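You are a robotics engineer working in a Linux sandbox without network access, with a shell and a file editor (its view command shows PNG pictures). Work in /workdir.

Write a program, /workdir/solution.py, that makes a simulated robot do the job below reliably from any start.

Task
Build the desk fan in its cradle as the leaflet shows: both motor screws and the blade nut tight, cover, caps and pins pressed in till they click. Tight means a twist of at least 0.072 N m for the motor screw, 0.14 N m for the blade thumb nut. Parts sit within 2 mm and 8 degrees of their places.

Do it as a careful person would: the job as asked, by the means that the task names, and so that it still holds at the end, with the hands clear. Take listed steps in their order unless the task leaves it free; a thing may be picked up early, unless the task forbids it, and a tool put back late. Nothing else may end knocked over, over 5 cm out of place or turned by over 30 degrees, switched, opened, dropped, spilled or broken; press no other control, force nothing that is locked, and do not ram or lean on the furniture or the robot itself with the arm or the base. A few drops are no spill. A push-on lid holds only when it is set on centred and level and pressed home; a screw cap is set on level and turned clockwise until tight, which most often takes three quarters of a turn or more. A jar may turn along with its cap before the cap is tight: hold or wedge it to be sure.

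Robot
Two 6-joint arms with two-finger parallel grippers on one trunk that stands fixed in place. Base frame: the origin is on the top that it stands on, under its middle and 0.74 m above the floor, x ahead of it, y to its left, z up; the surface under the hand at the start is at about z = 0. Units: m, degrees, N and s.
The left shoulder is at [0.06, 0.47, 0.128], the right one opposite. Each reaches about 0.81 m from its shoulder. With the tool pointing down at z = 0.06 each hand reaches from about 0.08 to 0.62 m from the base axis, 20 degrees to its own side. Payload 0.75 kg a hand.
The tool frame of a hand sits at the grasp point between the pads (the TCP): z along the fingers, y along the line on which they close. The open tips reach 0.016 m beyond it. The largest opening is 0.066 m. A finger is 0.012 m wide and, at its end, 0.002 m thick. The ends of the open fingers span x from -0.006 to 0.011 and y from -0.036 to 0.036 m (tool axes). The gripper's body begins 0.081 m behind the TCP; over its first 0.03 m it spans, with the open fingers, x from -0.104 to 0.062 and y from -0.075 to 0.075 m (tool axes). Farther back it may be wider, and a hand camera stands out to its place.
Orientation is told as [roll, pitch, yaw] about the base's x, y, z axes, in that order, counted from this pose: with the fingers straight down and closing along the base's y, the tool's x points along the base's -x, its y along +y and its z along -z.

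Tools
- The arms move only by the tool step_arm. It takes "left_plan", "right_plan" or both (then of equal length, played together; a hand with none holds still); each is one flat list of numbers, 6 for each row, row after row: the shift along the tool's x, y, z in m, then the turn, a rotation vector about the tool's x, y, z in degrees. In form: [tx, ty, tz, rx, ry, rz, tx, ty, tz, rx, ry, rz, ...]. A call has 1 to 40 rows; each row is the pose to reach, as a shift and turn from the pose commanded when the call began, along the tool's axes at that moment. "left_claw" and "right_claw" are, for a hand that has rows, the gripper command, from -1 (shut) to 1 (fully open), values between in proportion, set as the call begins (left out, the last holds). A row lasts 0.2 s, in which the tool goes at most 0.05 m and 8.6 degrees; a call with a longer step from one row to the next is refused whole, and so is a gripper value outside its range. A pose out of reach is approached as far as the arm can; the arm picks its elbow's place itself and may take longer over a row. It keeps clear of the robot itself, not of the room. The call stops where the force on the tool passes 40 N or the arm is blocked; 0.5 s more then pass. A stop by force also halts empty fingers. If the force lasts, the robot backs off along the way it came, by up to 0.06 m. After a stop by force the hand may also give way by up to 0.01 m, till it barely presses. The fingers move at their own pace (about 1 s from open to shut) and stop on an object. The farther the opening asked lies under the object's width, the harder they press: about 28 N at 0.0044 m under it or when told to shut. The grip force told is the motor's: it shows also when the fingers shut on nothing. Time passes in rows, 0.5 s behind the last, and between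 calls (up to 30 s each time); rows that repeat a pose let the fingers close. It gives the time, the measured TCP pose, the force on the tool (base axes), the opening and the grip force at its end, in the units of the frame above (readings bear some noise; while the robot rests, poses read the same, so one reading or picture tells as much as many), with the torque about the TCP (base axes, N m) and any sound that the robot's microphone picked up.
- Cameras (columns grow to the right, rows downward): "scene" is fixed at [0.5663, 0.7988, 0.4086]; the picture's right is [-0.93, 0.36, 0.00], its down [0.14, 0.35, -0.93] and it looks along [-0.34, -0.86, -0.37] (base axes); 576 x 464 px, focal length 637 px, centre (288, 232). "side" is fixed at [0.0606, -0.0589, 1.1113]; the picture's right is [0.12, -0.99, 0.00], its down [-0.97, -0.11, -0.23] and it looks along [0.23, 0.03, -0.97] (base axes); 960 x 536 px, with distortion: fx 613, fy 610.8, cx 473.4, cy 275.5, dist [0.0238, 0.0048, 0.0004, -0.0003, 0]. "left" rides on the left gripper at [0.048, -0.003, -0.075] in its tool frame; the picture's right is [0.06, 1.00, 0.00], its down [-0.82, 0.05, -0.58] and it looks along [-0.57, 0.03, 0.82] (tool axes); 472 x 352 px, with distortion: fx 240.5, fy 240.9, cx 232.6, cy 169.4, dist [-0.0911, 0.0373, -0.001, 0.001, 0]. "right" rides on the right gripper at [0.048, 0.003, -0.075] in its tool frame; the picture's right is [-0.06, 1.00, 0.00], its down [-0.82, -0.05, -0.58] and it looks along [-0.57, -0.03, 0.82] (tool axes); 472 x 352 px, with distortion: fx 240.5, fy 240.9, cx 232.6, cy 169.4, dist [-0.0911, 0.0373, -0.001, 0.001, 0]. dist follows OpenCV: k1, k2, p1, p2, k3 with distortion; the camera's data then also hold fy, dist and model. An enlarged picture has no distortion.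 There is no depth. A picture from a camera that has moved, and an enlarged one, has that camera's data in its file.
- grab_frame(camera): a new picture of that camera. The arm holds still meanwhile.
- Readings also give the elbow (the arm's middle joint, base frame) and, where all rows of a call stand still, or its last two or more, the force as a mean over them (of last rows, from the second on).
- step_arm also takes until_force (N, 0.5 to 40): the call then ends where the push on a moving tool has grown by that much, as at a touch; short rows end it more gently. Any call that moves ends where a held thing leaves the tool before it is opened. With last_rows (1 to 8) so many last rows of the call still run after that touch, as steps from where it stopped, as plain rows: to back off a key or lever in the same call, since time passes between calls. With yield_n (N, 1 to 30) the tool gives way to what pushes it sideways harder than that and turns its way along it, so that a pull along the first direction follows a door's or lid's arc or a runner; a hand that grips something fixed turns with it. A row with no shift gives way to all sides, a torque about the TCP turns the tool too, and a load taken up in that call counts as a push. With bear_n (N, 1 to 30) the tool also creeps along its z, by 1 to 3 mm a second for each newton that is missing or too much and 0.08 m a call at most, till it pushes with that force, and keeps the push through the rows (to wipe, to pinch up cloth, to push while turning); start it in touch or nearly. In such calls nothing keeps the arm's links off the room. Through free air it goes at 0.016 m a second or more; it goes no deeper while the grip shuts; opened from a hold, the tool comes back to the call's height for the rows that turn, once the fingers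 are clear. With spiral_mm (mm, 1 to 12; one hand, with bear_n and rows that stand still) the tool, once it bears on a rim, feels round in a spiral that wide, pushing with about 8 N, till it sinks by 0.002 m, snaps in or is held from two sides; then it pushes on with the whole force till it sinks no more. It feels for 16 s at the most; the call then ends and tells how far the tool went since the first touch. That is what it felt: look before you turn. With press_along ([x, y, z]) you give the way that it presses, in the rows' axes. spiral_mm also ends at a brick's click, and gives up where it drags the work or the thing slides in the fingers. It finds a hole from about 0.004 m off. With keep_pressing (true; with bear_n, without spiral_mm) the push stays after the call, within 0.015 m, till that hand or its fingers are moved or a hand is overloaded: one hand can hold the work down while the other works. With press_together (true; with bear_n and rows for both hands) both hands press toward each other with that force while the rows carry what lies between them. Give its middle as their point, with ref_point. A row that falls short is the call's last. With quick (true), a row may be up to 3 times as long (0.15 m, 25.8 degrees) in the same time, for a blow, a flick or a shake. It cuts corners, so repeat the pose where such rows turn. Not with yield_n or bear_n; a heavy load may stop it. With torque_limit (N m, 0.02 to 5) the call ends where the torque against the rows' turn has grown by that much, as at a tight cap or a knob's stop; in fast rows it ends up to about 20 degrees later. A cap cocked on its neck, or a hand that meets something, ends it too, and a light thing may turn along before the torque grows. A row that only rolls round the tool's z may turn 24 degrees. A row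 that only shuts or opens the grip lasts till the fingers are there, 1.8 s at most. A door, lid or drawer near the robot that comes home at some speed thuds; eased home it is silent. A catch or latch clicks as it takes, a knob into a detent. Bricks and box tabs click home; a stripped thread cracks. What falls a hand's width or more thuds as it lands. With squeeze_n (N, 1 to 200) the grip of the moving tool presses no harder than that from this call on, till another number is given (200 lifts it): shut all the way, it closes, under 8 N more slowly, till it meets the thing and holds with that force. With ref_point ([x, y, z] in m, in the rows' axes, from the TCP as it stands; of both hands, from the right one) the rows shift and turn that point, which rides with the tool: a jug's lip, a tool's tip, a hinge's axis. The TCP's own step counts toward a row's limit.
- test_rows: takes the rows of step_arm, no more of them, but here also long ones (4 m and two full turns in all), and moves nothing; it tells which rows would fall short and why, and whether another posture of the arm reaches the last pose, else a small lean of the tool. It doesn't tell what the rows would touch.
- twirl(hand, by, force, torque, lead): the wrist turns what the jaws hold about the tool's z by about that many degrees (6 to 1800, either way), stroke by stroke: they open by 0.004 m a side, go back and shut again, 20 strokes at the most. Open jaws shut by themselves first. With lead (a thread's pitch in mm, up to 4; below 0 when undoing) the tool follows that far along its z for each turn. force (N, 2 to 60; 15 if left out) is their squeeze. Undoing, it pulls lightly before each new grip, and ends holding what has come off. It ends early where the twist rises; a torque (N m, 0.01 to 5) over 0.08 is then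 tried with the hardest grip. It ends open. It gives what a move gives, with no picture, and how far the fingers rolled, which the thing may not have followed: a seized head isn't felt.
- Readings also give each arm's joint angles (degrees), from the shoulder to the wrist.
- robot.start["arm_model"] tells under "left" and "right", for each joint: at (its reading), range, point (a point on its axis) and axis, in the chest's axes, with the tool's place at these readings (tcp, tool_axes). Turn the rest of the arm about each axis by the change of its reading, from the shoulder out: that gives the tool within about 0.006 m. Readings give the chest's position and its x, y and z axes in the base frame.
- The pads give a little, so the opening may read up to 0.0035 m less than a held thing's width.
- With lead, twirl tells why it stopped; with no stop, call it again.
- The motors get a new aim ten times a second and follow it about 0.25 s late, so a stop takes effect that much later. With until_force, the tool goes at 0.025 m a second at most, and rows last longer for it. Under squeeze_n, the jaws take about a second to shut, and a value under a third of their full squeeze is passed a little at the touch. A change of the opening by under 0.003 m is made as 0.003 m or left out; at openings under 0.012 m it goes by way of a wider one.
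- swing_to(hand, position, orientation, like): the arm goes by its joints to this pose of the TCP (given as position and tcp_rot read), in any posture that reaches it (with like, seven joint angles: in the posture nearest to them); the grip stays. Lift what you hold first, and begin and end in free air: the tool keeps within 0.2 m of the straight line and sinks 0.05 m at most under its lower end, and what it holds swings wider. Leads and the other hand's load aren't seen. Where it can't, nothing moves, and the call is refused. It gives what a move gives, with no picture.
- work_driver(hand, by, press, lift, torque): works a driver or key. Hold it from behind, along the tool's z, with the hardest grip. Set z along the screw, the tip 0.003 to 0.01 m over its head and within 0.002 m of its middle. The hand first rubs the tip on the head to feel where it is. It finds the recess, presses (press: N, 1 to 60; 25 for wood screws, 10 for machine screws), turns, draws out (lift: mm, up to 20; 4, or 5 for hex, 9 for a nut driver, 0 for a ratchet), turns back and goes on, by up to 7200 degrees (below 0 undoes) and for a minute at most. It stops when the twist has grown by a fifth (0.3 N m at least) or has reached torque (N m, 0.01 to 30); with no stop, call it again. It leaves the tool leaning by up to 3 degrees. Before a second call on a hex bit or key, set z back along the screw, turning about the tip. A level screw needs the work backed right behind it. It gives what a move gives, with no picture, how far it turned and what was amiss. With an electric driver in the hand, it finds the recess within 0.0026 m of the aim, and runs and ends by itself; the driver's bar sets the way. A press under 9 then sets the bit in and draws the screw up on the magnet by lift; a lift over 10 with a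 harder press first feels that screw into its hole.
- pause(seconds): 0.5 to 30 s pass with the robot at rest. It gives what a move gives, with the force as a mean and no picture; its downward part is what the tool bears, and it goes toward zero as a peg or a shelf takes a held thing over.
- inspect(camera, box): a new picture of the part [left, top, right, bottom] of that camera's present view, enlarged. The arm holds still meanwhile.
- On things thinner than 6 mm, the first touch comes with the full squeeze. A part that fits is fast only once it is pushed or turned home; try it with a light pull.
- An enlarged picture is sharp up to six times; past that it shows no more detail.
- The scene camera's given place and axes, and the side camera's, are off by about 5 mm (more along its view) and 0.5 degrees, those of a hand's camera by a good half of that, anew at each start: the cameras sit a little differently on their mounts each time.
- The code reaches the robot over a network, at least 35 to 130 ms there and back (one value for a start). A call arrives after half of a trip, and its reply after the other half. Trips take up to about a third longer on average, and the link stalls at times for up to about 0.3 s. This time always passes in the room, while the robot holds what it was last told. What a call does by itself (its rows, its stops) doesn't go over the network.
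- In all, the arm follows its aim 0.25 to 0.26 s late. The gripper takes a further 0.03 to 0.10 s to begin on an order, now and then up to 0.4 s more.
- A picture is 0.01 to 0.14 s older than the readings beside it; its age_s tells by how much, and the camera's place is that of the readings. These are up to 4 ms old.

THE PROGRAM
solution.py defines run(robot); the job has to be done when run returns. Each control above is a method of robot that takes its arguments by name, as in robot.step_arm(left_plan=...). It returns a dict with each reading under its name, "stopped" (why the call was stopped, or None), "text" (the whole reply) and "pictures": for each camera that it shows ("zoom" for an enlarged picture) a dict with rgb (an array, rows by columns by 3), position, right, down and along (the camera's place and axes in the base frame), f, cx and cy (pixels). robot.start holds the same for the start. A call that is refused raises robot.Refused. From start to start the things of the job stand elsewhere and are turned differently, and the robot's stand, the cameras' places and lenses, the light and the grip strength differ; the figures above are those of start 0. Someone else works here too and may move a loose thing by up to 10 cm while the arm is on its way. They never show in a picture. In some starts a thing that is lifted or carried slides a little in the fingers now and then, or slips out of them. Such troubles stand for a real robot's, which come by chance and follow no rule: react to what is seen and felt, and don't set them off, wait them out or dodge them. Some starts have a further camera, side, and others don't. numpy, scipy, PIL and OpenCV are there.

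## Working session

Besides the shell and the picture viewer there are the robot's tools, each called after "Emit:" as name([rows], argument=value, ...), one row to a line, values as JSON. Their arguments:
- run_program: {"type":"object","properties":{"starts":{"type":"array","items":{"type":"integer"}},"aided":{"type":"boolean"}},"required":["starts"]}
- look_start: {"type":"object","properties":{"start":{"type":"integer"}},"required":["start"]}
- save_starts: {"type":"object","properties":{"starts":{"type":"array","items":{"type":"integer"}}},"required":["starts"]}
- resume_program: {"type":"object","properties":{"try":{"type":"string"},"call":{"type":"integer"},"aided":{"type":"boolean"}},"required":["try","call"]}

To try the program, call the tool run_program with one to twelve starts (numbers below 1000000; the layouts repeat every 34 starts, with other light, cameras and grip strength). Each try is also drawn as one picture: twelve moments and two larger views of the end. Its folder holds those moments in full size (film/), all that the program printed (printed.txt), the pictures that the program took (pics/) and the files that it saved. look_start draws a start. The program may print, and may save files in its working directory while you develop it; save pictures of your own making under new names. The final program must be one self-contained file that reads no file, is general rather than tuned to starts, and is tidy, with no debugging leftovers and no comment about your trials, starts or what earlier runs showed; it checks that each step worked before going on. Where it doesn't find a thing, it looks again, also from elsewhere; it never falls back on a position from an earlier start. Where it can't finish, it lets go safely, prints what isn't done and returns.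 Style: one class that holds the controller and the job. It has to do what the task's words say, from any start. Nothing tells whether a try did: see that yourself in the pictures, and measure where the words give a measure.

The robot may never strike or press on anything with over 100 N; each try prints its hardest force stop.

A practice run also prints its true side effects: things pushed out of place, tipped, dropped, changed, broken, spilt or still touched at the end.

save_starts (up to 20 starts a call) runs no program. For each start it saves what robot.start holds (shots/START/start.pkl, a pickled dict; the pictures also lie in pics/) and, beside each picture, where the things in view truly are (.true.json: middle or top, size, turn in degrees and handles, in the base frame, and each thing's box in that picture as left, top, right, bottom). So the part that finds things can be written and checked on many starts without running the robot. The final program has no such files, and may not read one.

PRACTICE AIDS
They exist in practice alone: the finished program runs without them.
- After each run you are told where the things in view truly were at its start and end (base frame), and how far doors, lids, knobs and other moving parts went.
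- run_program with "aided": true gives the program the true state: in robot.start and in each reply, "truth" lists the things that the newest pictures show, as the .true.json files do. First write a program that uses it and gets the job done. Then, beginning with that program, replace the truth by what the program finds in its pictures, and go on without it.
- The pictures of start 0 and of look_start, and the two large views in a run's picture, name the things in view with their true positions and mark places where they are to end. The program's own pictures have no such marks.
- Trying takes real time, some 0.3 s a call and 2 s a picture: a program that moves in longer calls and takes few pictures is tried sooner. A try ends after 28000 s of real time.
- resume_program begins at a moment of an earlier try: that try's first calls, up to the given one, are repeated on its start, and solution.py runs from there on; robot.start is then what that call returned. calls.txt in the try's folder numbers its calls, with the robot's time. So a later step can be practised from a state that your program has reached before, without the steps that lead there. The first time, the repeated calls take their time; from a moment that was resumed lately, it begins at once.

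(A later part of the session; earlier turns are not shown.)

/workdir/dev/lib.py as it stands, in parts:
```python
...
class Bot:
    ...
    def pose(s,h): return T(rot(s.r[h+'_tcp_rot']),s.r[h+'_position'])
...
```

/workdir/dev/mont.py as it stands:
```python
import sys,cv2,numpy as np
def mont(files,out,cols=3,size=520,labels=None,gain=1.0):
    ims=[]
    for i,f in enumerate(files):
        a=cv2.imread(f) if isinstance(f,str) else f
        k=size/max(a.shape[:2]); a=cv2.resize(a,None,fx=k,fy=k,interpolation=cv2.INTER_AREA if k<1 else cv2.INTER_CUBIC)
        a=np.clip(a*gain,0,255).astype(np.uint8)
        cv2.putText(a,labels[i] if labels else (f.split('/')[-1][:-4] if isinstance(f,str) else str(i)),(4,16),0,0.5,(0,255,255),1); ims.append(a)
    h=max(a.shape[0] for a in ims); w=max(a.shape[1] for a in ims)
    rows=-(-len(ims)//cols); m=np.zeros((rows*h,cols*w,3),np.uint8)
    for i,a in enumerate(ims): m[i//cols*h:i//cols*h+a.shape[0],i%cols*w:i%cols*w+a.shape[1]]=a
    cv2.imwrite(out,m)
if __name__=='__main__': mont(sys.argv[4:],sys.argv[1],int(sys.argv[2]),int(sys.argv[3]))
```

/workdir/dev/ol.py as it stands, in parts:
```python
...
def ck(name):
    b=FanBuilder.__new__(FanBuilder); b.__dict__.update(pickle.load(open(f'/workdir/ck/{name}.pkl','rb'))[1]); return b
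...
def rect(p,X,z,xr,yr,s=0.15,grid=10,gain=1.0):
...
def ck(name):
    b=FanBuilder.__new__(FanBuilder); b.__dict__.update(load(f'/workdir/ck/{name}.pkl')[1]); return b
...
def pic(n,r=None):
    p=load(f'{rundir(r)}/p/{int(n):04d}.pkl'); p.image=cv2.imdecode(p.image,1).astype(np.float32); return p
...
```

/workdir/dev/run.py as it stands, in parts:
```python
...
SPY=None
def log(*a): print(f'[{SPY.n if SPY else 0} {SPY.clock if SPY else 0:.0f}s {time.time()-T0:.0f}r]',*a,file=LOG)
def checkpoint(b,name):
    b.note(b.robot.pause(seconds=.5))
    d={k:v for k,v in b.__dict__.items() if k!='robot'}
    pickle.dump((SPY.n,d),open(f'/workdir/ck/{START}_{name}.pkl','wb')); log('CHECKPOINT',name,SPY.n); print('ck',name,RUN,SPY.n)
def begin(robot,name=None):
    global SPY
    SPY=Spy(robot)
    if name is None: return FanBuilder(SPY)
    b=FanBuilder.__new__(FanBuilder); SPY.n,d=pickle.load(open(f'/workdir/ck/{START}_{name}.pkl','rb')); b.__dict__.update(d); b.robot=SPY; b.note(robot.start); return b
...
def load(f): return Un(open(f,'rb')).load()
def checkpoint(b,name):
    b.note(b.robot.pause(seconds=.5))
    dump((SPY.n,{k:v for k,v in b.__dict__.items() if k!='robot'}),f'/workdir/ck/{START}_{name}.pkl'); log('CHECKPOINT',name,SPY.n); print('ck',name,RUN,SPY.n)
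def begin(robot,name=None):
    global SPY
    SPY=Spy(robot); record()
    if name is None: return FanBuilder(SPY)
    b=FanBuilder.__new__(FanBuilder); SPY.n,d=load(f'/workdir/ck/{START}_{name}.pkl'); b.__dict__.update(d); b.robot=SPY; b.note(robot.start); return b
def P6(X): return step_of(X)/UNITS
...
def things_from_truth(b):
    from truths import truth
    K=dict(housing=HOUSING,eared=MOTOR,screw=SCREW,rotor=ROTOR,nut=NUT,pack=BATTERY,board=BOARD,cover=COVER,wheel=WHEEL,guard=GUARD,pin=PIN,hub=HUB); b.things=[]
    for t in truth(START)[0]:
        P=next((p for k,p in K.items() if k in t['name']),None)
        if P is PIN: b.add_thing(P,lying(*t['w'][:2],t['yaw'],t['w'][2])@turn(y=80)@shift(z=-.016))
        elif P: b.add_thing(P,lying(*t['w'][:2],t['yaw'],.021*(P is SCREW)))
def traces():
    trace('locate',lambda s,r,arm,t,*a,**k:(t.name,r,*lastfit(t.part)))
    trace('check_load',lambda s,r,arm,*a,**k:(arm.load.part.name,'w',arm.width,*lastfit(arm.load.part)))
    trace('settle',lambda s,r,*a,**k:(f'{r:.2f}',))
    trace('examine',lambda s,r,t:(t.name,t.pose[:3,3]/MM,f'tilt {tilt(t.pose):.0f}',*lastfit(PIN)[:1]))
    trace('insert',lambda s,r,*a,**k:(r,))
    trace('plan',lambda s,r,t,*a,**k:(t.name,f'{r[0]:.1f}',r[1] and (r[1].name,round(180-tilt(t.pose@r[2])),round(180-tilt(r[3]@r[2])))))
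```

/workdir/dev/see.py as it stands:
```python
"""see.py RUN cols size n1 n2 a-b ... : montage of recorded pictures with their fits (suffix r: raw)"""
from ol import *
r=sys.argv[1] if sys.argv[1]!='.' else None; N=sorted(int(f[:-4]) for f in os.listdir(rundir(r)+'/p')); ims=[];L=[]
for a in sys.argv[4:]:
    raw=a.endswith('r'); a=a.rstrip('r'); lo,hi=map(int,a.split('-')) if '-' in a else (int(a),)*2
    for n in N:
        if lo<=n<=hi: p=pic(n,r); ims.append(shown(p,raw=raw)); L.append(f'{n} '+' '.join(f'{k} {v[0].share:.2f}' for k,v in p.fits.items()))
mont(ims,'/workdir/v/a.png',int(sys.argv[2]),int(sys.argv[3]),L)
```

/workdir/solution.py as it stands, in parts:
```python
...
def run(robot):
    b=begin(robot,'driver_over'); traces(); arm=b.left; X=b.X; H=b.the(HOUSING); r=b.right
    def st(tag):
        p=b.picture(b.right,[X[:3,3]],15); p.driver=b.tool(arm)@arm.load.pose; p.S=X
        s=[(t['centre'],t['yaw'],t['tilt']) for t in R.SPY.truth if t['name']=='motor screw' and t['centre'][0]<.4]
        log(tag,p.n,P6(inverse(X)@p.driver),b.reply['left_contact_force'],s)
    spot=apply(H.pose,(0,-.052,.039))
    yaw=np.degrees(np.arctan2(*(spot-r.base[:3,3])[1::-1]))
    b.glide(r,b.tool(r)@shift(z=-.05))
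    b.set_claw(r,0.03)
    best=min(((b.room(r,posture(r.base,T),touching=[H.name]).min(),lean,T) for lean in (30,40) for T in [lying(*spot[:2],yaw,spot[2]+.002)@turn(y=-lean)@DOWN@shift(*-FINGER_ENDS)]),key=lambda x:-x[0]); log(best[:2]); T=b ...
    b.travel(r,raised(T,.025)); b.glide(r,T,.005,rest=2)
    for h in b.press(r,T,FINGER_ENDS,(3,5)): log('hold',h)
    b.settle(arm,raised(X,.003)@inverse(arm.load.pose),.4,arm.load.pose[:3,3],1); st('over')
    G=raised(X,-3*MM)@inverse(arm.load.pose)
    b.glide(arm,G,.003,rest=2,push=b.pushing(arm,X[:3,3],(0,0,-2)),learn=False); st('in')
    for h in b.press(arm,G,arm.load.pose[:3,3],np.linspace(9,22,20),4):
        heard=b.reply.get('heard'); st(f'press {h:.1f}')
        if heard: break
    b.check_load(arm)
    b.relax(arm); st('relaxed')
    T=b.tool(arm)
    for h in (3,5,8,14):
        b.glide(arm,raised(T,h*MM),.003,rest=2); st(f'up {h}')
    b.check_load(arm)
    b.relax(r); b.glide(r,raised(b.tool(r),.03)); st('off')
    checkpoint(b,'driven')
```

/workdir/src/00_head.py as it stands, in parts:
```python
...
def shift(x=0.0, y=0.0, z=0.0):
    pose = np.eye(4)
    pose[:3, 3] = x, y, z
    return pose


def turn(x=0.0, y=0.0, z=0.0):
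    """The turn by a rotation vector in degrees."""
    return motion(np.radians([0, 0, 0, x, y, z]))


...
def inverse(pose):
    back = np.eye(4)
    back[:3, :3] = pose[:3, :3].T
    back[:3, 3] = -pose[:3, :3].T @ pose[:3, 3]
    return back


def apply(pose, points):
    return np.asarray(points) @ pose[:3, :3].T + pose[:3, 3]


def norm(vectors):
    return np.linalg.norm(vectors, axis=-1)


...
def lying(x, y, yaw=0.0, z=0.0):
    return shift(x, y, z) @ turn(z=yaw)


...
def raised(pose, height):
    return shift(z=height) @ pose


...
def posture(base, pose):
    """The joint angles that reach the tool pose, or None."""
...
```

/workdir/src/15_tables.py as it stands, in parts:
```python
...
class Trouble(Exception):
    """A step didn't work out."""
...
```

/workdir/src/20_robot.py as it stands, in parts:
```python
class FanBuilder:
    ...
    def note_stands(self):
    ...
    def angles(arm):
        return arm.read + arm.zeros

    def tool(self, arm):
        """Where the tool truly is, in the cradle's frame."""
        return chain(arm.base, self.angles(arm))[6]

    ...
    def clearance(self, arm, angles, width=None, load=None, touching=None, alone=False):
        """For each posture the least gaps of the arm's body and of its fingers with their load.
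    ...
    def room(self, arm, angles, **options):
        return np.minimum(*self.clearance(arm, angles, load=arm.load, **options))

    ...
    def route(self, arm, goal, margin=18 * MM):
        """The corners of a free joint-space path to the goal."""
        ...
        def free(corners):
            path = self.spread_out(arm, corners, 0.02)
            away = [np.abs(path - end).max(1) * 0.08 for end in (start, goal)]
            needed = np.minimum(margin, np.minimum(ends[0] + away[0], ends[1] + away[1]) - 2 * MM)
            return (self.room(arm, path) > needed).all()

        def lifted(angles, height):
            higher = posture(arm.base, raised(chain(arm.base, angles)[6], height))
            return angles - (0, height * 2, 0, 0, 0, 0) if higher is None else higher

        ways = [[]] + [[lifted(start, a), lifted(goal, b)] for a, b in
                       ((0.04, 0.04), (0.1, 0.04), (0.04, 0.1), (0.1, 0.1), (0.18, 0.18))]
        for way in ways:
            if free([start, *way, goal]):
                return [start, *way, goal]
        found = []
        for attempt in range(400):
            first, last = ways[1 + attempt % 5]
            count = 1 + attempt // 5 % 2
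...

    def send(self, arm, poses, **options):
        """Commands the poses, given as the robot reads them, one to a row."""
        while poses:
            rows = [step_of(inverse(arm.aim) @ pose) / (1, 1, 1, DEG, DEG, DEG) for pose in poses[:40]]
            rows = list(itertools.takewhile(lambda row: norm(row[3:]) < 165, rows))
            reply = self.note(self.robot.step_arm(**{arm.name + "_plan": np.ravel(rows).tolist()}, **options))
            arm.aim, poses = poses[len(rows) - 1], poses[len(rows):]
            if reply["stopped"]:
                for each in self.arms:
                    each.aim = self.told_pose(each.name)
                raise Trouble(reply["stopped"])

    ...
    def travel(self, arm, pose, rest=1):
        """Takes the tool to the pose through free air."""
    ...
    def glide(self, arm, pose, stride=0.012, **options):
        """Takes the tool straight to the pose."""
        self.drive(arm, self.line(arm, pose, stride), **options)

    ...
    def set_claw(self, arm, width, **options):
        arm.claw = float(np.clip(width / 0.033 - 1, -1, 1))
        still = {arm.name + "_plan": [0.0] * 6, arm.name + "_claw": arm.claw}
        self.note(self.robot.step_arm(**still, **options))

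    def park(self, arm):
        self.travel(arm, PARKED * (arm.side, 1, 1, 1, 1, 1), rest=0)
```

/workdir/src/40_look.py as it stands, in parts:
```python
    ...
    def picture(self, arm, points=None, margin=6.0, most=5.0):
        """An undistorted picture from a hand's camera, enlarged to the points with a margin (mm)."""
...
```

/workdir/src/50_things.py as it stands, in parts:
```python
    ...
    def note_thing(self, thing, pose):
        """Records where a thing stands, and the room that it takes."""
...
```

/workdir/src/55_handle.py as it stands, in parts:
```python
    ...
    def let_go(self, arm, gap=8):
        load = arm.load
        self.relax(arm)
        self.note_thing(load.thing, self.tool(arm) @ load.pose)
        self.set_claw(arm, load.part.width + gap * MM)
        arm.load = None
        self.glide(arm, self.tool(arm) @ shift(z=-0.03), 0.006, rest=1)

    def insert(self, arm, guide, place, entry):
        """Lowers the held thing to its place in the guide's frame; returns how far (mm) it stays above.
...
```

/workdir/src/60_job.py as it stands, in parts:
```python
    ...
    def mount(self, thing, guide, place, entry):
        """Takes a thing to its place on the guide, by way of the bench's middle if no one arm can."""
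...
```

Emit:
resume_program(try="029_start5", call=215, aided=true)

```text
start 5: the program ran to its end; ended at 378 s after 2 calls; force stops 0; side effects: df tools power is still touched; picture: runs/032_start5/film.png
truly, at the start (base frame, m): desk fan housing middle [0.185, 0.204, 0.024], turned 61.0 degrees; eared motor middle [0.203, -0.015, 0.023], turned 95.0 degrees; fan rotor middle [0.533, -0.358, 0.005], turned 110.0 degrees; battery pack middle [0.549, 0.274, 0.009], turned 50.0 degrees; speed board middle [0.397, -0.226, 0.014], turned -54.0 degrees; front guard middle [0.136, -0.197, 0.014], turned -141.0 degrees; motor screw middle [0.45, 0.055, 0.03], turned 0.0 degrees; motor screw middle [0.45, 0.015, 0.03], turned 0.0 degrees; push pin middle [0.272, -0.04, 0.013], turned -72.0 degrees; push pin middle [0.318, -0.262, 0.005], turned -94.0 degrees; push pin middle [0.453, -0.278, 0.005], turned 177.0 degrees; push pin middle [0.327, -0.295, 0.005], turned -84.0 degrees; blade thumb nut middle [0.446, 0.133, 0.007], turned 83.0 degrees; battery cover middle [0.208, -0.532, 0.01], turned -120.0 degrees; speed wheel cap middle [0.359, -0.491, 0.007], turned -148.0 degrees; hub cap middle [0.348, -0.405, 0.005], turned -113.0 degrees
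truly, at the end (base frame, m): desk fan housing middle [0.316, -0.044, 0.032], turned 0.0 degrees; eared motor middle [0.316, -0.015, 0.034], turned 1.0 degrees; fan rotor middle [0.533, -0.358, 0.005], turned 110.0 degrees; battery pack middle [0.549, 0.274, 0.009], turned 50.0 degrees; speed board middle [0.397, -0.226, 0.014], turned -54.0 degrees; front guard middle [0.136, -0.197, 0.014], turned -141.0 degrees; motor screw middle [0.29, -0.015, 0.032], turned -28.0 degrees; motor screw middle [0.45, 0.015, 0.03], turned 0.0 degrees; push pin middle [0.137, -0.046, 0.005], turned -89.0 degrees; push pin middle [0.318, -0.262, 0.005], turned -94.0 degrees; push pin middle [0.453, -0.278, 0.005], turned 177.0 degrees; push pin middle [0.327, -0.295, 0.005], turned -84.0 degrees; blade thumb nut middle [0.446, 0.133, 0.007], turned 83.0 degrees; battery cover middle [0.208, -0.532, 0.01], turned -120.0 degrees; speed wheel cap middle [0.359, -0.491, 0.007], turned -148.0 degrees; hub cap middle [0.348, -0.405, 0.005], turned -113.0 degrees
2]+.002)@turn(y=-lean)@DOWN@shift(*-FINGER_ENDS)]),key=lambda x:-x[0]); log(best[:2]); T=best[2]
  File "fan", line 519, in room
    return np.minimum(*self.clearance(arm, angles, load=arm.load, **options))
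  File "fan", line 500, in clearance
    centres, radii = self.balls(arm, angles, arm.width if width is None else width, load)
  File "fan", line 480, in balls
    frames = chain(arm.base, np.atleast_2d(angles))[:, owners]
  File "fan", line 112, in chain
    frame = frame @ link @ hinge(axis, angle)
  File "fan", line 93, in hinge
    poses[..., a, a] = poses[..., b, b] = np.cos(angles)
TypeError: loop of ufunc does not support argument 0 of type NoneType which has no callable cos method
```

```bash
cd /workdir/dev; ./lg
```

```text
[217 378s 1r] AttributeError: 'NoneType' object has no attribute 'cos'
The above exception was the direct cause of the following exception:
Traceback (most recent call last):
  File "/workdir/dev/run.py", line 88, in run
    try: fn(robot)
  File "solution.py", line 15, in run
    best=min(((b.room(r,posture(r.base,T),touching=[H.name]).min(),lean,T) for lean in (30,40) for T in [lying(*spot[:2],yaw,spot[2]+.002)@turn(y=-lean)@DOWN@shift(*-FINGER_ENDS)]),key=lambda x:-x[0]); log(best[:2]); T=best[2]
  File "solution.py", line 15, in <genexpr>
    best=min(((b.room(r,posture(r.base,T),touching=[H.name]).min(),lean,T) for lean in (30,40) for T in [lying(*spot[:2],yaw,spot[2]+.002)@turn(y=-lean)@DOWN@shift(*-FINGER_ENDS)]),key=lambda x:-x[0]); log(best[:2]); T=best[2]
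  File "fan", line 519, in room
    return np.minimum(*self.clearance(arm, angles, load=arm.load, **options))
  File "fan", line 500, in clearance
    centres, radii = self.balls(arm, angles, arm.width if width is None else width, load)
  File "fan", line 480, in balls
    frames = chain(arm.base, np.atleast_2d(angles))[:, owners]
  File "fan", line 112, in chain
    frame = frame @ link @ hinge(axis, angle)
  File "fan", line 93, in hinge
    poses[..., a, a] = poses[..., b, b] = np.cos(angles)
TypeError: loop of ufunc does not support argument 0 of type NoneType which has no callable cos method
```

```bash
cd /workdir/dev; python3 - <<'E'
from ol import *
b=ck('5_driver_over'); l,r=b.left,b.right; H=b.the(HOUSING)
for dx,dy in ((0,0),(.05,0),(0,-.05),(.05,-.05)):
  l.base=shift(-.2575+dx,.515+dy,.128); r.base=shift(-.2575+dx,-.425+dy,.128); b.note_stands()
  out=[]
  for y in (-.05,-.07):
   for lean in (10,20,30):
    for roll in (0,150):
      spot=np.array([0,y,.047]); yaw=np.degrees(np.arctan2(*(spot-r.base[:3,3])[1::-1]))
      T=lying(*spot[:2],yaw,spot[2]+.002)@turn(y=-lean)@turn(z=roll)@DOWN@shift(*-FINGER_ENDS); q=posture(r.base,T)
      if q is None: out.append(None); continue
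      g=[]
      for sx in (-.026,.026):
        for h in (.03,.07):
          X=lying(sx,.029,np.degrees(np.arctan2(.029-l.base[1,3],sx-l.base[0,3])),h); l.read=posture(l.base,X@inverse(l.load.pose))-l.zeros
          g.append(np.array(b.clearance(r,q,0.02,None,[H.name,'plate'])).ravel())
      out.append((y,lean,roll,int(q[4]/DEG),*np.round(np.min(g,0)/MM).astype(int).tolist()))
  print(out)
E
```

```text
[(-0.05, 10, 0, 53, -28, 25), (-0.05, 10, 150, 53, -16, 24), (-0.05, 20, 0, 39, -23, 30), (-0.05, 20, 150, 38, 1, 32), (-0.05, 30, 0, 23, -9, 37), (-0.05, 30, 150, 22, 18, 40), (-0.07, 10, 0, 52, -16, 40), (-0.07, 10, 150, 51, 3, 39), (-0.07, 20, 0, 37, -4, 45), (-0.07, 20, 150, 37, 19, 45), (-0.07, 30, 0, 22, 11, 42), (-0.07, 30, 150, 21, 36, 42)]
[(-0.05, 10, 0, 51, -29, 27), (-0.05, 10, 150, 50, -12, 24), (-0.05, 20, 0, 37, -23, 32), (-0.05, 20, 150, 36, 6, 33), (-0.05, 30, 0, 22, -7, 40), (-0.05, 30, 150, 21, 23, 42), (-0.07, 10, 0, 50, -22, 42), (-0.07, 10, 150, 49, 7, 39), (-0.07, 20, 0, 36, -5, 45), (-0.07, 20, 150, 35, 24, 45), (-0.07, 30, 0, 21, 12, 41), (-0.07, 30, 150, 20, 41, 44)]
[(-0.05, 10, 0, 58, -29, 25), (-0.05, 10, 150, 57, -14, 24), (-0.05, 20, 0, 42, -24, 30), (-0.05, 20, 150, 42, 4, 33), (-0.05, 30, 0, 27, -10, 38), (-0.05, 30, 150, 26, 21, 40), (-0.07, 10, 0, 56, -22, 40), (-0.07, 10, 150, 55, 5, 39), (-0.07, 20, 0, 41, -8, 45), (-0.07, 20, 150, 40, 22, 45), (-0.07, 30, 0, 25, 9, 42), (-0.07, 30, 150, 24, 39, 44)]
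[(-0.05, 10, 0, 55, -29, 26), (-0.05, 10, 150, 54, -10, 24), (-0.05, 20, 0, 40, -26, 32), (-0.05, 20, 150, 39, 8, 33), (-0.05, 30, 0, 25, -9, 41), (-0.05, 30, 150, 24, 26, 42), (-0.07, 10, 0, 53, -27, 42), (-0.07, 10, 150, 53, 9, 40), (-0.07, 20, 0, 39, -9, 44), (-0.07, 20, 150, 38, 26, 44), (-0.07, 30, 0, 23, 11, 41), (-0.07, 30, 150, 22, 44, 44)]
```

```bash
cd /workdir && python3 - <<'E'
s=open('solution.py').read()
a=s.index("    best=min("); e=s.index("    b.travel(r,raised(T,.025))")
s=s[:a]+"    T=lying(*spot[:2],yaw,spot[2]+.003)@turn(y=-28)@turn(z=150)@DOWN@shift(*-FINGER_ENDS)\n"+s[e:]
s=s.replace("(0,-.052,.039)","(.008,-.050,.039)").replace("b.set_claw(r,0.03)","b.set_claw(r,0.0)").replace("p=b.picture(b.right,[X[:3,3]],15)","p=b.picture(b.left,[X[:3,3]],15)")
open('solution.py','w').write(s)
E
```

```text
(no output)
```

Emit:
resume_program(try="029_start5", call=215, aided=true)

```text
start 5: the program ran to its end; ended at 378 s after 2 calls; force stops 0; side effects: df tools power is still touched; picture: runs/033_start5/film.png
truly, at the start (base frame, m): desk fan housing middle [0.185, 0.204, 0.024], turned 61.0 degrees; eared motor middle [0.203, -0.015, 0.023], turned 95.0 degrees; fan rotor middle [0.533, -0.358, 0.005], turned 110.0 degrees; battery pack middle [0.549, 0.274, 0.009], turned 50.0 degrees; speed board middle [0.397, -0.226, 0.014], turned -54.0 degrees; front guard middle [0.136, -0.197, 0.014], turned -141.0 degrees; motor screw middle [0.45, 0.055, 0.03], turned 0.0 degrees; motor screw middle [0.45, 0.015, 0.03], turned 0.0 degrees; push pin middle [0.272, -0.04, 0.013], turned -72.0 degrees; push pin middle [0.318, -0.262, 0.005], turned -94.0 degrees; push pin middle [0.453, -0.278, 0.005], turned 177.0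 degrees; push pin middle [0.327, -0.295, 0.005], turned -84.0 degrees; blade thumb nut middle [0.446, 0.133, 0.007], turned 83.0 degrees; battery cover middle [0.208, -0.532, 0.01], turned -120.0 degrees; speed wheel cap middle [0.359, -0.491, 0.007], turned -148.0 degrees; hub cap middle [0.348, -0.405, 0.005], turned -113.0 degrees
truly, at the end (base frame, m): desk fan housing middle [0.316, -0.044, 0.032], turned 0.0 degrees; eared motor middle [0.316, -0.015, 0.034], turned 1.0 degrees; fan rotor middle [0.533, -0.358, 0.005], turned 110.0 degrees; battery pack middle [0.549, 0.274, 0.009], turned 50.0 degrees; speed board middle [0.397, -0.226, 0.014], turned -54.0 degrees; front guard middle [0.136, -0.197, 0.014], turned -141.0 degrees; motor screw middle [0.29, -0.015, 0.032], turned -28.0 degrees; motor screw middle [0.45, 0.015, 0.03], turned 0.0 degrees; push pin middle [0.137, -0.046, 0.005], turned -89.0 degrees; push pin middle [0.318, -0.262, 0.005], turned -94.0 degrees; push pin middle [0.453, -0.278, 0.005], turned 177.0 degrees; push pin middle [0.327, -0.295, 0.005], turned -84.0 degrees; blade thumb nut middle [0.446, 0.133, 0.007], turned 83.0 degrees; battery cover middle [0.208, -0.532, 0.01], turned -120.0 degrees; speed wheel cap middle [0.359, -0.491, 0.007], turned -148.0 degrees; hub cap middle [0.348, -0.405, 0.005], turned -113.0 degrees
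Traceback (most recent call last):
  File "/workdir/dev/run.py", line 88, in run
    try: fn(robot)
  File "solution.py", line 16, in run
    b.travel(r,raised(T,.025)); b.glide(r,T,.005,rest=2)
  File "fan", line 611, in travel
    path = self.spread_out(arm, self.route(arm, goal), 0.04)
  File "fan", line 565, in route
    raise Trouble(f"no free way for the {arm.name} arm")
run.Trouble: no free way for the right arm
```

```bash
cd /workdir/dev; ./lg
```

```text
[217 378s 36r] Traceback (most recent call last):
  File "/workdir/dev/run.py", line 88, in run
    try: fn(robot)
  File "solution.py", line 16, in run
    b.travel(r,raised(T,.025)); b.glide(r,T,.005,rest=2)
  File "fan", line 611, in travel
    path = self.spread_out(arm, self.route(arm, goal), 0.04)
  File "fan", line 565, in route
    raise Trouble(f"no free way for the {arm.name} arm")
run.Trouble: no free way for the right arm
```

```bash
cd /workdir && python3 - <<'E'
s=open('src/20_robot.py').read()
a=s.index("        ways = [[]] +"); e=s.index("    def send(self")
s=s[:a]+'''        if free([start, goal]):
            return [start, goal]
        hubs = np.array([lifted(end, height) for end in (start, goal) for height in (0.04, 0.1, 0.18)])
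        centres = np.vstack([hubs, hubs[[1, 4]].mean(0), start, goal, PARKED * (arm.side, 1, 1, 1, 1, 1)])
        outward, inward, tried = [], [], set()
        for spread in (0.1, 0.15, 0.2, 0.3, 0.4, 0.5, 0.6):
            hubs = hubs[self.room(arm, hubs) > min(margin, ends.min() + 5 * MM)]
            outward += [tuple(hub) for hub in hubs if free([start, hub])]
            inward += [tuple(hub) for hub in hubs if free([hub, goal])]
            ways = [np.array([start, *pair, goal]) for pair in set(itertools.product(outward, inward)) - tried]
            for way in sorted(ways, key=lambda way: norm(np.diff(way, axis=0)).sum())[:40]:
                tried.add((tuple(way[1]), tuple(way[2])))
                if free(way[1:3]):
                    return way
            hubs = np.clip(self.random.normal(np.tile(centres, (3, 1)), spread), LOWEST, HIGHEST)
        raise Trouble(f"no free way for the {arm.name} arm")

'''+s[e:]
open('src/20_robot.py','w').write(s)
E
cd dev; python3 - <<'E'
from ol import *
b=ck('5_driver_over'); l,r=b.left,b.right; H=b.the(HOUSING)
r.read=posture(r.base,b.tool(r)@shift(z=-.05))-r.zeros
spot=apply(H.pose,(.008,-.05,.039)); yaw=np.degrees(np.arctan2(*(spot-r.base[:3,3])[1::-1]))
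for roll in (150,-150):
    T=lying(*spot[:2],yaw,spot[2]+.028)@turn(y=-28)@turn(z=roll)@DOWN@shift(*-FINGER_ENDS); q=posture(r.base,T)
    print(b.angles(r)/DEG,q/DEG,b.room(r,[b.angles(r),q])); t=time.time()
    print(np.array(b.route(r,q))/DEG,time.time()-t)
E
```

```text
[ 41.89  -3.53 137.13 101.42  31.15  38.27] [  52.44    7.4   112.72   -0.35   31.42 -149.49] [0.05 0.01]
[[  41.89   -3.53  137.13  101.42   31.15   38.27]
 [  44.24   -5.02  147.2    91.84   36.77   41.18]
 [  42.43   -2.05  105.04    2.7    53.87 -147.82]
 [  52.44    7.4   112.72   -0.35   31.42 -149.49]] 3.7626607418060303
[ 41.89  -3.53 137.13 101.42  31.15  38.27] [ 51.96   7.4  112.72   0.09  31.42 149.71] [0.05 0.02]
[[ 41.89  -3.53 137.13 101.42  31.15  38.27]
 [ 41.89 -15.38 126.65  65.56  33.85  80.23]
 [ 41.89 -15.38 126.65  65.56  33.85  80.23]
 [ 51.96   7.4  112.72   0.09  31.42 149.71]] 0.21252989768981934
```

```bash
cd /workdir && sed -i 's/b.travel(r,raised(T,.025))/b.travel(r,T@shift(z=-.025))/; s/turn(z=150)/turn(z=-150)/; s/b.glide(r,raised(b.tool(r),.03))/b.glide(r,b.tool(r)@shift(z=-.03))/' solution.py
```

```text
(no output)
```

Emit:
resume_program(try="029_start5", call=215, aided=true)

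```text
start 5: the program ran to its end; ended at 411 s after 39 calls; force stops 0; side effects: df tools power is still touched; picture: runs/034_start5/film.png
truly, at the start (base frame, m): desk fan housing middle [0.185, 0.204, 0.024], turned 61.0 degrees; eared motor middle [0.203, -0.015, 0.023], turned 95.0 degrees; fan rotor middle [0.533, -0.358, 0.005], turned 110.0 degrees; battery pack middle [0.549, 0.274, 0.009], turned 50.0 degrees; speed board middle [0.397, -0.226, 0.014], turned -54.0 degrees; front guard middle [0.136, -0.197, 0.014], turned -141.0 degrees; motor screw middle [0.45, 0.055, 0.03], turned 0.0 degrees; motor screw middle [0.45, 0.015, 0.03], turned 0.0 degrees; push pin middle [0.272, -0.04, 0.013], turned -72.0 degrees; push pin middle [0.318, -0.262, 0.005], turned -94.0 degrees; push pin middle [0.453, -0.278, 0.005], turned 177.0 degrees; push pin middle [0.327, -0.295, 0.005], turned -84.0 degrees; blade thumb nut middle [0.446, 0.133, 0.007], turned 83.0 degrees; battery cover middle [0.208, -0.532, 0.01], turned -120.0 degrees; speed wheel cap middle [0.359, -0.491, 0.007], turned -148.0 degrees; hub cap middle [0.348, -0.405, 0.005], turned -113.0 degrees
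truly, at the end (base frame, m): desk fan housing middle [0.316, -0.045, 0.032], turned 0.0 degrees; eared motor middle [0.316, -0.016, 0.034], turned 0.0 degrees; fan rotor middle [0.533, -0.358, 0.005], turned 110.0 degrees; battery pack middle [0.549, 0.274, 0.009], turned 50.0 degrees; speed board middle [0.397, -0.226, 0.014], turned -54.0 degrees; front guard middle [0.136, -0.197, 0.014], turned -141.0 degrees; motor screw middle [0.29, -0.016, 0.027], turned 180.0 degrees; motor screw middle [0.45, 0.015, 0.03], turned 0.0 degrees; push pin middle [0.137, -0.046, 0.005], turned -89.0 degrees; push pin middle [0.318, -0.262, 0.005], turned -94.0 degrees; push pin middle [0.453, -0.278, 0.005], turned 177.0 degrees; push pin middle [0.327, -0.295, 0.005], turned -84.0 degrees; blade thumb nut middle [0.446, 0.133, 0.007], turned 83.0 degrees; battery cover middle [0.208, -0.532, 0.01], turned -120.0 degrees; speed wheel cap middle [0.359, -0.491, 0.007], turned -148.0 degrees; hub cap middle [0.348, -0.405, 0.005], turned -113.0 degrees
ck driven 034_start5 254
```

```bash
cd /workdir/dev; ./lg
```

```text
[220 386s 5r] hold -0.22762809556165636
[221 387s 6r] hold -0.33308483477113154
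[227 393s 9r] settle 0.40
[228 393s 10r] over 228 [-0.4   0.01  2.96  0.03  0.07 -0.03] [0.2, 1.4, 1.1] [([0.29, -0.015, 0.032], -28.0, 0)]
[230 394s 11r] in 230 [ 0.   -1.6  -1.87 -0.18 -0.34 -0.32] [8.9, -19.6, 6.6] [([0.29, -0.015, 0.032], -28.0, 0)]
[232 396s 13r] press 0.3 232 [-5.24  1.52 -2.72 -0.09  0.78  0.36] [-3.4, 7.1, 5.4] [([0.29, -0.015, 0.031], 177.0, 0)]
[234 398s 14r] press -2.0 234 [-1.14 -0.81 -5.    0.02  0.39  0.21] [-0.8, 1.4, 10.4] [([0.29, -0.015, 0.029], 3.0, 0)]
[236 399s 16r] press -5.7 236 [ 1.67  0.21 -8.66  0.01  0.05  0.04] [3.0, -5.7, 9.1] [([0.29, -0.015, 0.028], 36.0, 0)]
[237 401s 18r] TEXT heard: click
[238 401s 18r] press -7.0 238 [  1.49   0.07 -10.    -0.59  -0.28   3.  ] [5.1, -12.9, 16.2] [([0.29, -0.015, 0.027], 180.0, 0)]
[239 401s 19r] check_load electric driver w 0.0414 share 0.76 n 178 moved [-2.31  0.12  0.43  0.07  0.94 -0.07]
[241 402s 21r] relaxed 241 [-0.61 -0.02 -9.57 -0.62  0.57  3.02] [7.2, -14.7, 3.3] [([0.29, -0.015, 0.027], 180.0, 0)]
[243 404s 23r] up 3 243 [-1.58 -0.63 -6.95 -0.63  0.67  2.79] [-0.8, 0.9, -10.7] [([0.29, -0.015, 0.027], 180.0, 0)]
[245 405s 24r] up 5 245 [-1.04 -1.95 -5.65 -0.91  0.55  3.19] [-4.9, 11.0, -6.8] [([0.29, -0.015, 0.027], 180.0, 0)]
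[247 406s 26r] up 8 247 [-0.07 -0.66 -1.16 -0.71  0.56  2.73] [-7.4, 14.0, -6.6] [([0.29, -0.015, 0.027], 180.0, 0)]
[249 408s 27r] up 14 249 [-0.69 -0.57  3.12 -0.71  0.64  3.1 ] [-7.4, 17.4, -10.7] [([0.29, -0.015, 0.027], 180.0, 0)]
[250 408s 28r] check_load electric driver w 0.0414 share 0.74 n 173 moved [ 1.06 -0.12  0.04 -0.04 -0.44 -0.23]
[253 410s 30r] off 253 [ 0.85 -0.61  3.36 -0.74  0.12  2.87] [-5.8, 14.7, -8.7] [([0.29, -0.016, 0.027], 180.0, 0)]
[254 411s 31r] CHECKPOINT driven 254
```

```bash
cd /workdir; cat > solution.py <<'E'
import sys; sys.path.insert(0,'/workdir/dev')
from run import *
import run as R
def tr(k): return [(t['centre'],t['yaw'],t['tilt']) for t in R.SPY.truth if k in t['name']]
@guarded
def run(robot):
    b=begin(robot,'driven'); traces(); arm=b.left; H=b.the(HOUSING); M=b.the(MOTOR)
    b.park(b.right)
    b.glide(arm,raised(b.tool(arm),.025))
    home=lying(*apply(b.home,(0,0,.066))[:2],0,b.home[2,3])
    b.insert(arm,BENCH_TOP,home,68); b.let_go(arm,24); b.glide(arm,b.tool(arm)@shift(z=-.06)); b.picture(arm); log(tr('driver'))
    checkpoint(b,'driver_back')
    t=b.the(ROTOR); log(P6(t.pose))
    arm=b.mount(t,M,shift(z=.0271),19); b.picture(arm,[M.pose[:3,3]],50); log(tr('rotor'))
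    b.let_go(arm); b.picture(arm); log(tr('rotor'))
    checkpoint(b,'rotor')
E
```

```text
(no output)
```

Emit:
resume_program(try="034_start5", call=254, aided=true)

```text
start 5: the program ran to its end; ended at 451 s after 22 calls; force stops 0; side effects: none; picture: runs/035_start5/film.png
truly, at the start (base frame, m): desk fan housing middle [0.185, 0.204, 0.024], turned 61.0 degrees; eared motor middle [0.203, -0.015, 0.023], turned 95.0 degrees; fan rotor middle [0.533, -0.358, 0.005], turned 110.0 degrees; battery pack middle [0.549, 0.274, 0.009], turned 50.0 degrees; speed board middle [0.397, -0.226, 0.014], turned -54.0 degrees; front guard middle [0.136, -0.197, 0.014], turned -141.0 degrees; motor screw middle [0.45, 0.055, 0.03], turned 0.0 degrees; motor screw middle [0.45, 0.015, 0.03], turned 0.0 degrees; push pin middle [0.272, -0.04, 0.013], turned -72.0 degrees; push pin middle [0.318, -0.262, 0.005], turned -94.0 degrees; push pin middle [0.453, -0.278, 0.005], turned 177.0 degrees; push pin middle [0.327, -0.295, 0.005], turned -84.0 degrees; blade thumb nut middle [0.446, 0.133, 0.007], turned 83.0 degrees; battery cover middle [0.208, -0.532, 0.01], turned -120.0 degrees; speed wheel cap middle [0.359, -0.491, 0.007], turned -148.0 degrees; hub cap middle [0.348, -0.405, 0.005], turned -113.0 degrees
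truly, at the end (base frame, m): desk fan housing middle [0.316, -0.045, 0.032], turned 0.0 degrees; eared motor middle [0.316, -0.016, 0.034], turned 0.0 degrees; fan rotor middle [0.533, -0.358, 0.005], turned 110.0 degrees; battery pack middle [0.549, 0.274, 0.009], turned 50.0 degrees; speed board middle [0.397, -0.226, 0.014], turned -54.0 degrees; front guard middle [0.136, -0.197, 0.014], turned -141.0 degrees; motor screw middle [0.29, -0.016, 0.027], turned 180.0 degrees; motor screw middle [0.45, 0.015, 0.03], turned 0.0 degrees; push pin middle [0.137, -0.046, 0.005], turned -89.0 degrees; push pin middle [0.318, -0.262, 0.005], turned -94.0 degrees; push pin middle [0.453, -0.278, 0.005], turned 177.0 degrees; push pin middle [0.327, -0.295, 0.005], turned -84.0 degrees; blade thumb nut middle [0.446, 0.133, 0.007], turned 83.0 degrees; battery cover middle [0.208, -0.532, 0.01], turned -120.0 degrees; speed wheel cap middle [0.359, -0.491, 0.007], turned -148.0 degrees; hub cap middle [0.348, -0.405, 0.005], turned -113.0 degrees
ck driver_back 035_start5 272
Traceback (most recent call last):
  File "/workdir/dev/run.py", line 88, in run
    try: fn(robot)
  File "solution.py", line 14, in run
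    arm=b.mount(t,M,shift(z=.0271),19); b.picture(arm,[M.pose[:3,3]],50); log(tr('rotor'))
  File "fan", line 1225, in mount
    self.pick(arm, thing, grasp)
  File "fan", line 1121, in pick
    raise Moved(f"the {part.name} isn't where it was")
run.Moved: the rotor isn't where it was
```

```bash
cd /workdir/dev; ./lg
```

```text
[258 421s 30r] check_load electric driver w 0.0414 share 0.88 n 206 moved [ 0.4  -0.06 -0.06 -0.02 -0.09  0.16]
[260 423s 31r] check_load electric driver w 0.0414 share 0.86 n 201 moved [-0.37 -0.04 -0.05  0.    0.13 -0.16]
[265 428s 34r] settle 0.44
[266 434s 37r] insert [ 0.25  0.06  0.23 -0.11  0.16  0.31]
[271 440s 39r] []
[272 441s 39r] CHECKPOINT driver_back 272
[272 441s 39r] [ 216. -313.    0.    0.    0.  110.]
[272 441s 40r] plan rotor 2 0.0 ('right', 0, 0)
[276 451s 43r] locate rotor 2 False share 0.18 n 56 moved [ 0.67 -1.36  1.19 -0.03  0.06 -1.07]
[276 451s 43r] Traceback (most recent call last):
  File "/workdir/dev/run.py", line 88, in run
    try: fn(robot)
  File "solution.py", line 14, in run
    arm=b.mount(t,M,shift(z=.0271),19); b.picture(arm,[M.pose[:3,3]],50); log(tr('rotor'))
  File "fan", line 1225, in mount
    self.pick(arm, thing, grasp)
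  File "fan", line 1121, in pick
    raise Moved(f"the {part.name} isn't where it was")
run.Moved: the rotor isn't where it was
```

```bash
cd /workdir/dev; python3 see.py . 3 520 258 271r 276
```

```text
(no output)
```

View /workdir/v/a.png

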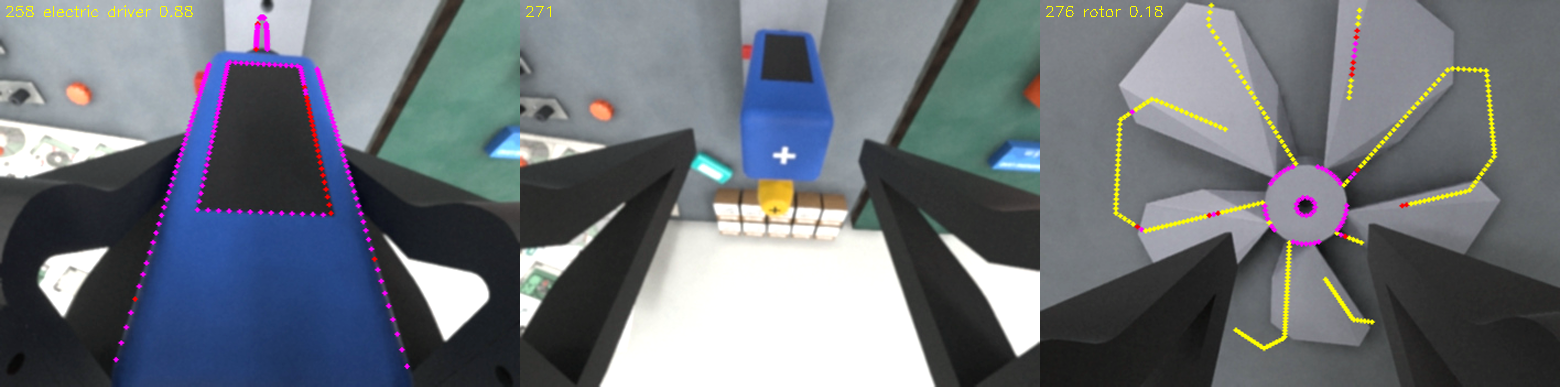

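```bash
cd /workdir; sed -i "s/t\['yaw'\],.021\*(P is SCREW)/t['yaw']+180*(P is ROTOR),.021*(P is SCREW)/" dev/run.py; cat >> dev/run.py <<'E'
def tr(k): return [(t['centre'],t['yaw'],t['tilt']) for t in SPY.truth or () if k in t['name']]
E
cat > solution.py <<'E'
import sys; sys.path.insert(0,'/workdir/dev')
from run import *
@guarded
def run(robot):
    b=begin(robot,'driver_back'); traces(); arm=b.left; H=b.the(HOUSING); M=b.the(MOTOR)
    t=b.the(ROTOR); b.note_thing(t,t.pose@turn(z=180))
    arm=b.mount(t,M,shift(z=.0271),19); b.picture(arm,[M.pose[:3,3]],50); log(tr('rotor'))
    b.let_go(arm); b.picture(arm); log(tr('rotor'))
    checkpoint(b,'rotor')
E
```

```text
(no output)
```

Emit:
resume_program(try="035_start5", call=272, aided=true)

```text
start 5: the program ran to its end; ended at 464 s after 15 calls; force stops 0; side effects: none; picture: runs/036_start5/film.png
truly, at the start (base frame, m): desk fan housing middle [0.185, 0.204, 0.024], turned 61.0 degrees; eared motor middle [0.203, -0.015, 0.023], turned 95.0 degrees; fan rotor middle [0.533, -0.358, 0.005], turned 110.0 degrees; battery pack middle [0.549, 0.274, 0.009], turned 50.0 degrees; speed board middle [0.397, -0.226, 0.014], turned -54.0 degrees; front guard middle [0.136, -0.197, 0.014], turned -141.0 degrees; motor screw middle [0.45, 0.055, 0.03], turned 0.0 degrees; motor screw middle [0.45, 0.015, 0.03], turned 0.0 degrees; push pin middle [0.272, -0.04, 0.013], turned -72.0 degrees; push pin middle [0.318, -0.262, 0.005], turned -94.0 degrees; push pin middle [0.453, -0.278, 0.005], turned 177.0 degrees; push pin middle [0.327, -0.295, 0.005], turned -84.0 degrees; blade thumb nut middle [0.446, 0.133, 0.007], turned 83.0 degrees; battery cover middle [0.208, -0.532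, 0.01], turned -120.0 degrees; speed wheel cap middle [0.359, -0.491, 0.007], turned -148.0 degrees; hub cap middle [0.348, -0.405, 0.005], turned -113.0 degrees
truly, at the end (base frame, m): desk fan housing middle [0.316, -0.045, 0.032], turned 0.0 degrees; eared motor middle [0.316, -0.016, 0.034], turned 0.0 degrees; fan rotor middle [0.536, -0.358, 0.005], turned 110.0 degrees; battery pack middle [0.549, 0.274, 0.009], turned 50.0 degrees; speed board middle [0.397, -0.226, 0.014], turned -54.0 degrees; front guard middle [0.136, -0.197, 0.014], turned -141.0 degrees; motor screw middle [0.29, -0.016, 0.027], turned 180.0 degrees; motor screw middle [0.45, 0.015, 0.03], turned 0.0 degrees; push pin middle [0.137, -0.046, 0.005], turned -89.0 degrees; push pin middle [0.318, -0.262, 0.005], turned -94.0 degrees; push pin middle [0.453, -0.278, 0.005], turned 177.0 degrees; push pin middle [0.327, -0.295, 0.005], turned -84.0 degrees; blade thumb nut middle [0.446, 0.133, 0.007], turned 83.0 degrees; battery cover middle [0.208, -0.532, 0.01], turned -120.0 degrees; speed wheel cap middle [0.359, -0.491, 0.007], turned -148.0 degrees; hub cap middle [0.348, -0.405, 0.005], turned -113.0 degrees
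Traceback (most recent call last):
  File "/workdir/dev/run.py", line 88, in run
    try: fn(robot)
  File "solution.py", line 7, in run
    arm=b.mount(t,M,shift(z=.0271),19); b.picture(arm,[M.pose[:3,3]],50); log(tr('rotor'))
  File "fan", line 1225, in mount
    self.pick(arm, thing, grasp)
  File "fan", line 1134, in pick
    self.check_load(arm)
  File "/workdir/dev/run.py", line 82, in g
    r=f(s,*a,**k); log(name,*show(s,r,*a,**k)); return r
  File "fan", line 1054, in check_load
    raise Trouble(f"the {part.name} isn't held well")
run.Trouble: the rotor isn't held well
```

```bash
cd /workdir/dev; ./lg; python3 see.py . 4 400 0-999
```

```text
[272 441s 13r] plan rotor 2 0.0 ('right', 0, 0)
[276 452s 17r] locate rotor 2 True share 0.99 n 330 moved [-0.98  1.6   1.17  0.13 -0.15 -1.14]
[278 453s 18r] locate rotor 2 True share 0.99 n 314 moved [ 0.35 -0.27 -0.22 -0.03 -0.04  0.03]
[280 455s 18r] settle 0.62
[285 461s 21r] settle 1.37
[287 464s 22r] Traceback (most recent call last):
  File "/workdir/dev/run.py", line 88, in run
    try: fn(robot)
  File "solution.py", line 7, in run
    arm=b.mount(t,M,shift(z=.0271),19); b.picture(arm,[M.pose[:3,3]],50); log(tr('rotor'))
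  File "fan", line 1225, in mount
    self.pick(arm, thing, grasp)
  File "fan", line 1134, in pick
    self.check_load(arm)
  File "/workdir/dev/run.py", line 82, in g
    r=f(s,*a,**k); log(name,*show(s,r,*a,**k)); return r
  File "fan", line 1054, in check_load
    raise Trouble(f"the {part.name} isn't held well")
run.Trouble: the rotor isn't held well
```

View /workdir/v/a.png

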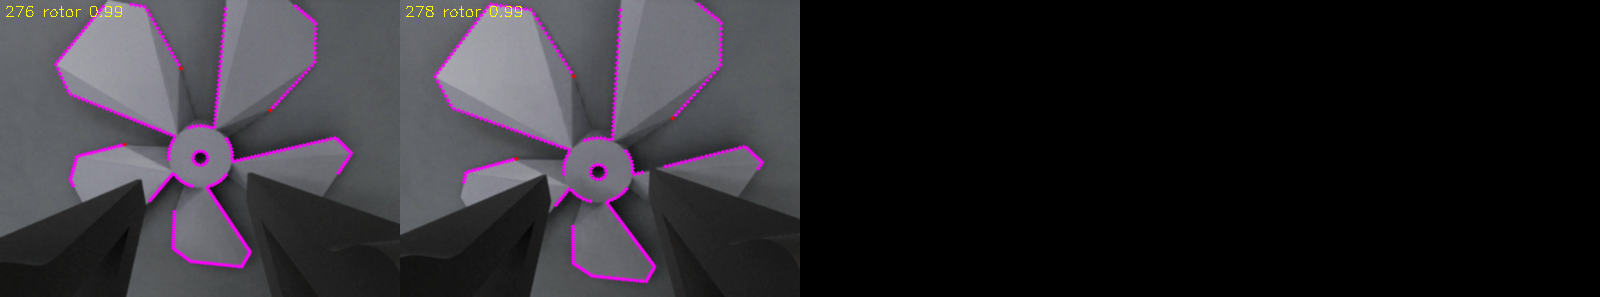

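```bash
cd /workdir/dev; python3 - <<'E'
from ol import *
p=pic(276); X=p.fits['rotor'][0].pose
mont([rect(p,X,10,(-35,35),(-35,35),0.1,10,1.8),'/workdir/data/rotor_a.png','/workdir/data/rotor_b.png'],'/workdir/v/a.png',3,640,gain=1.2)
E
grep -n "28[4-7]" ../runs/036*/calls.txt
```

```text
142:142 284.5 s step_arm
143:143 284.5 s inspect
144:144 284.6 s inspect
145:145 286.0 s step_arm
284:284 459.8 s step_arm
285:285 460.8 s step_arm
286:286 461.9 s step_arm
287:287 463.5 s step_arm
```

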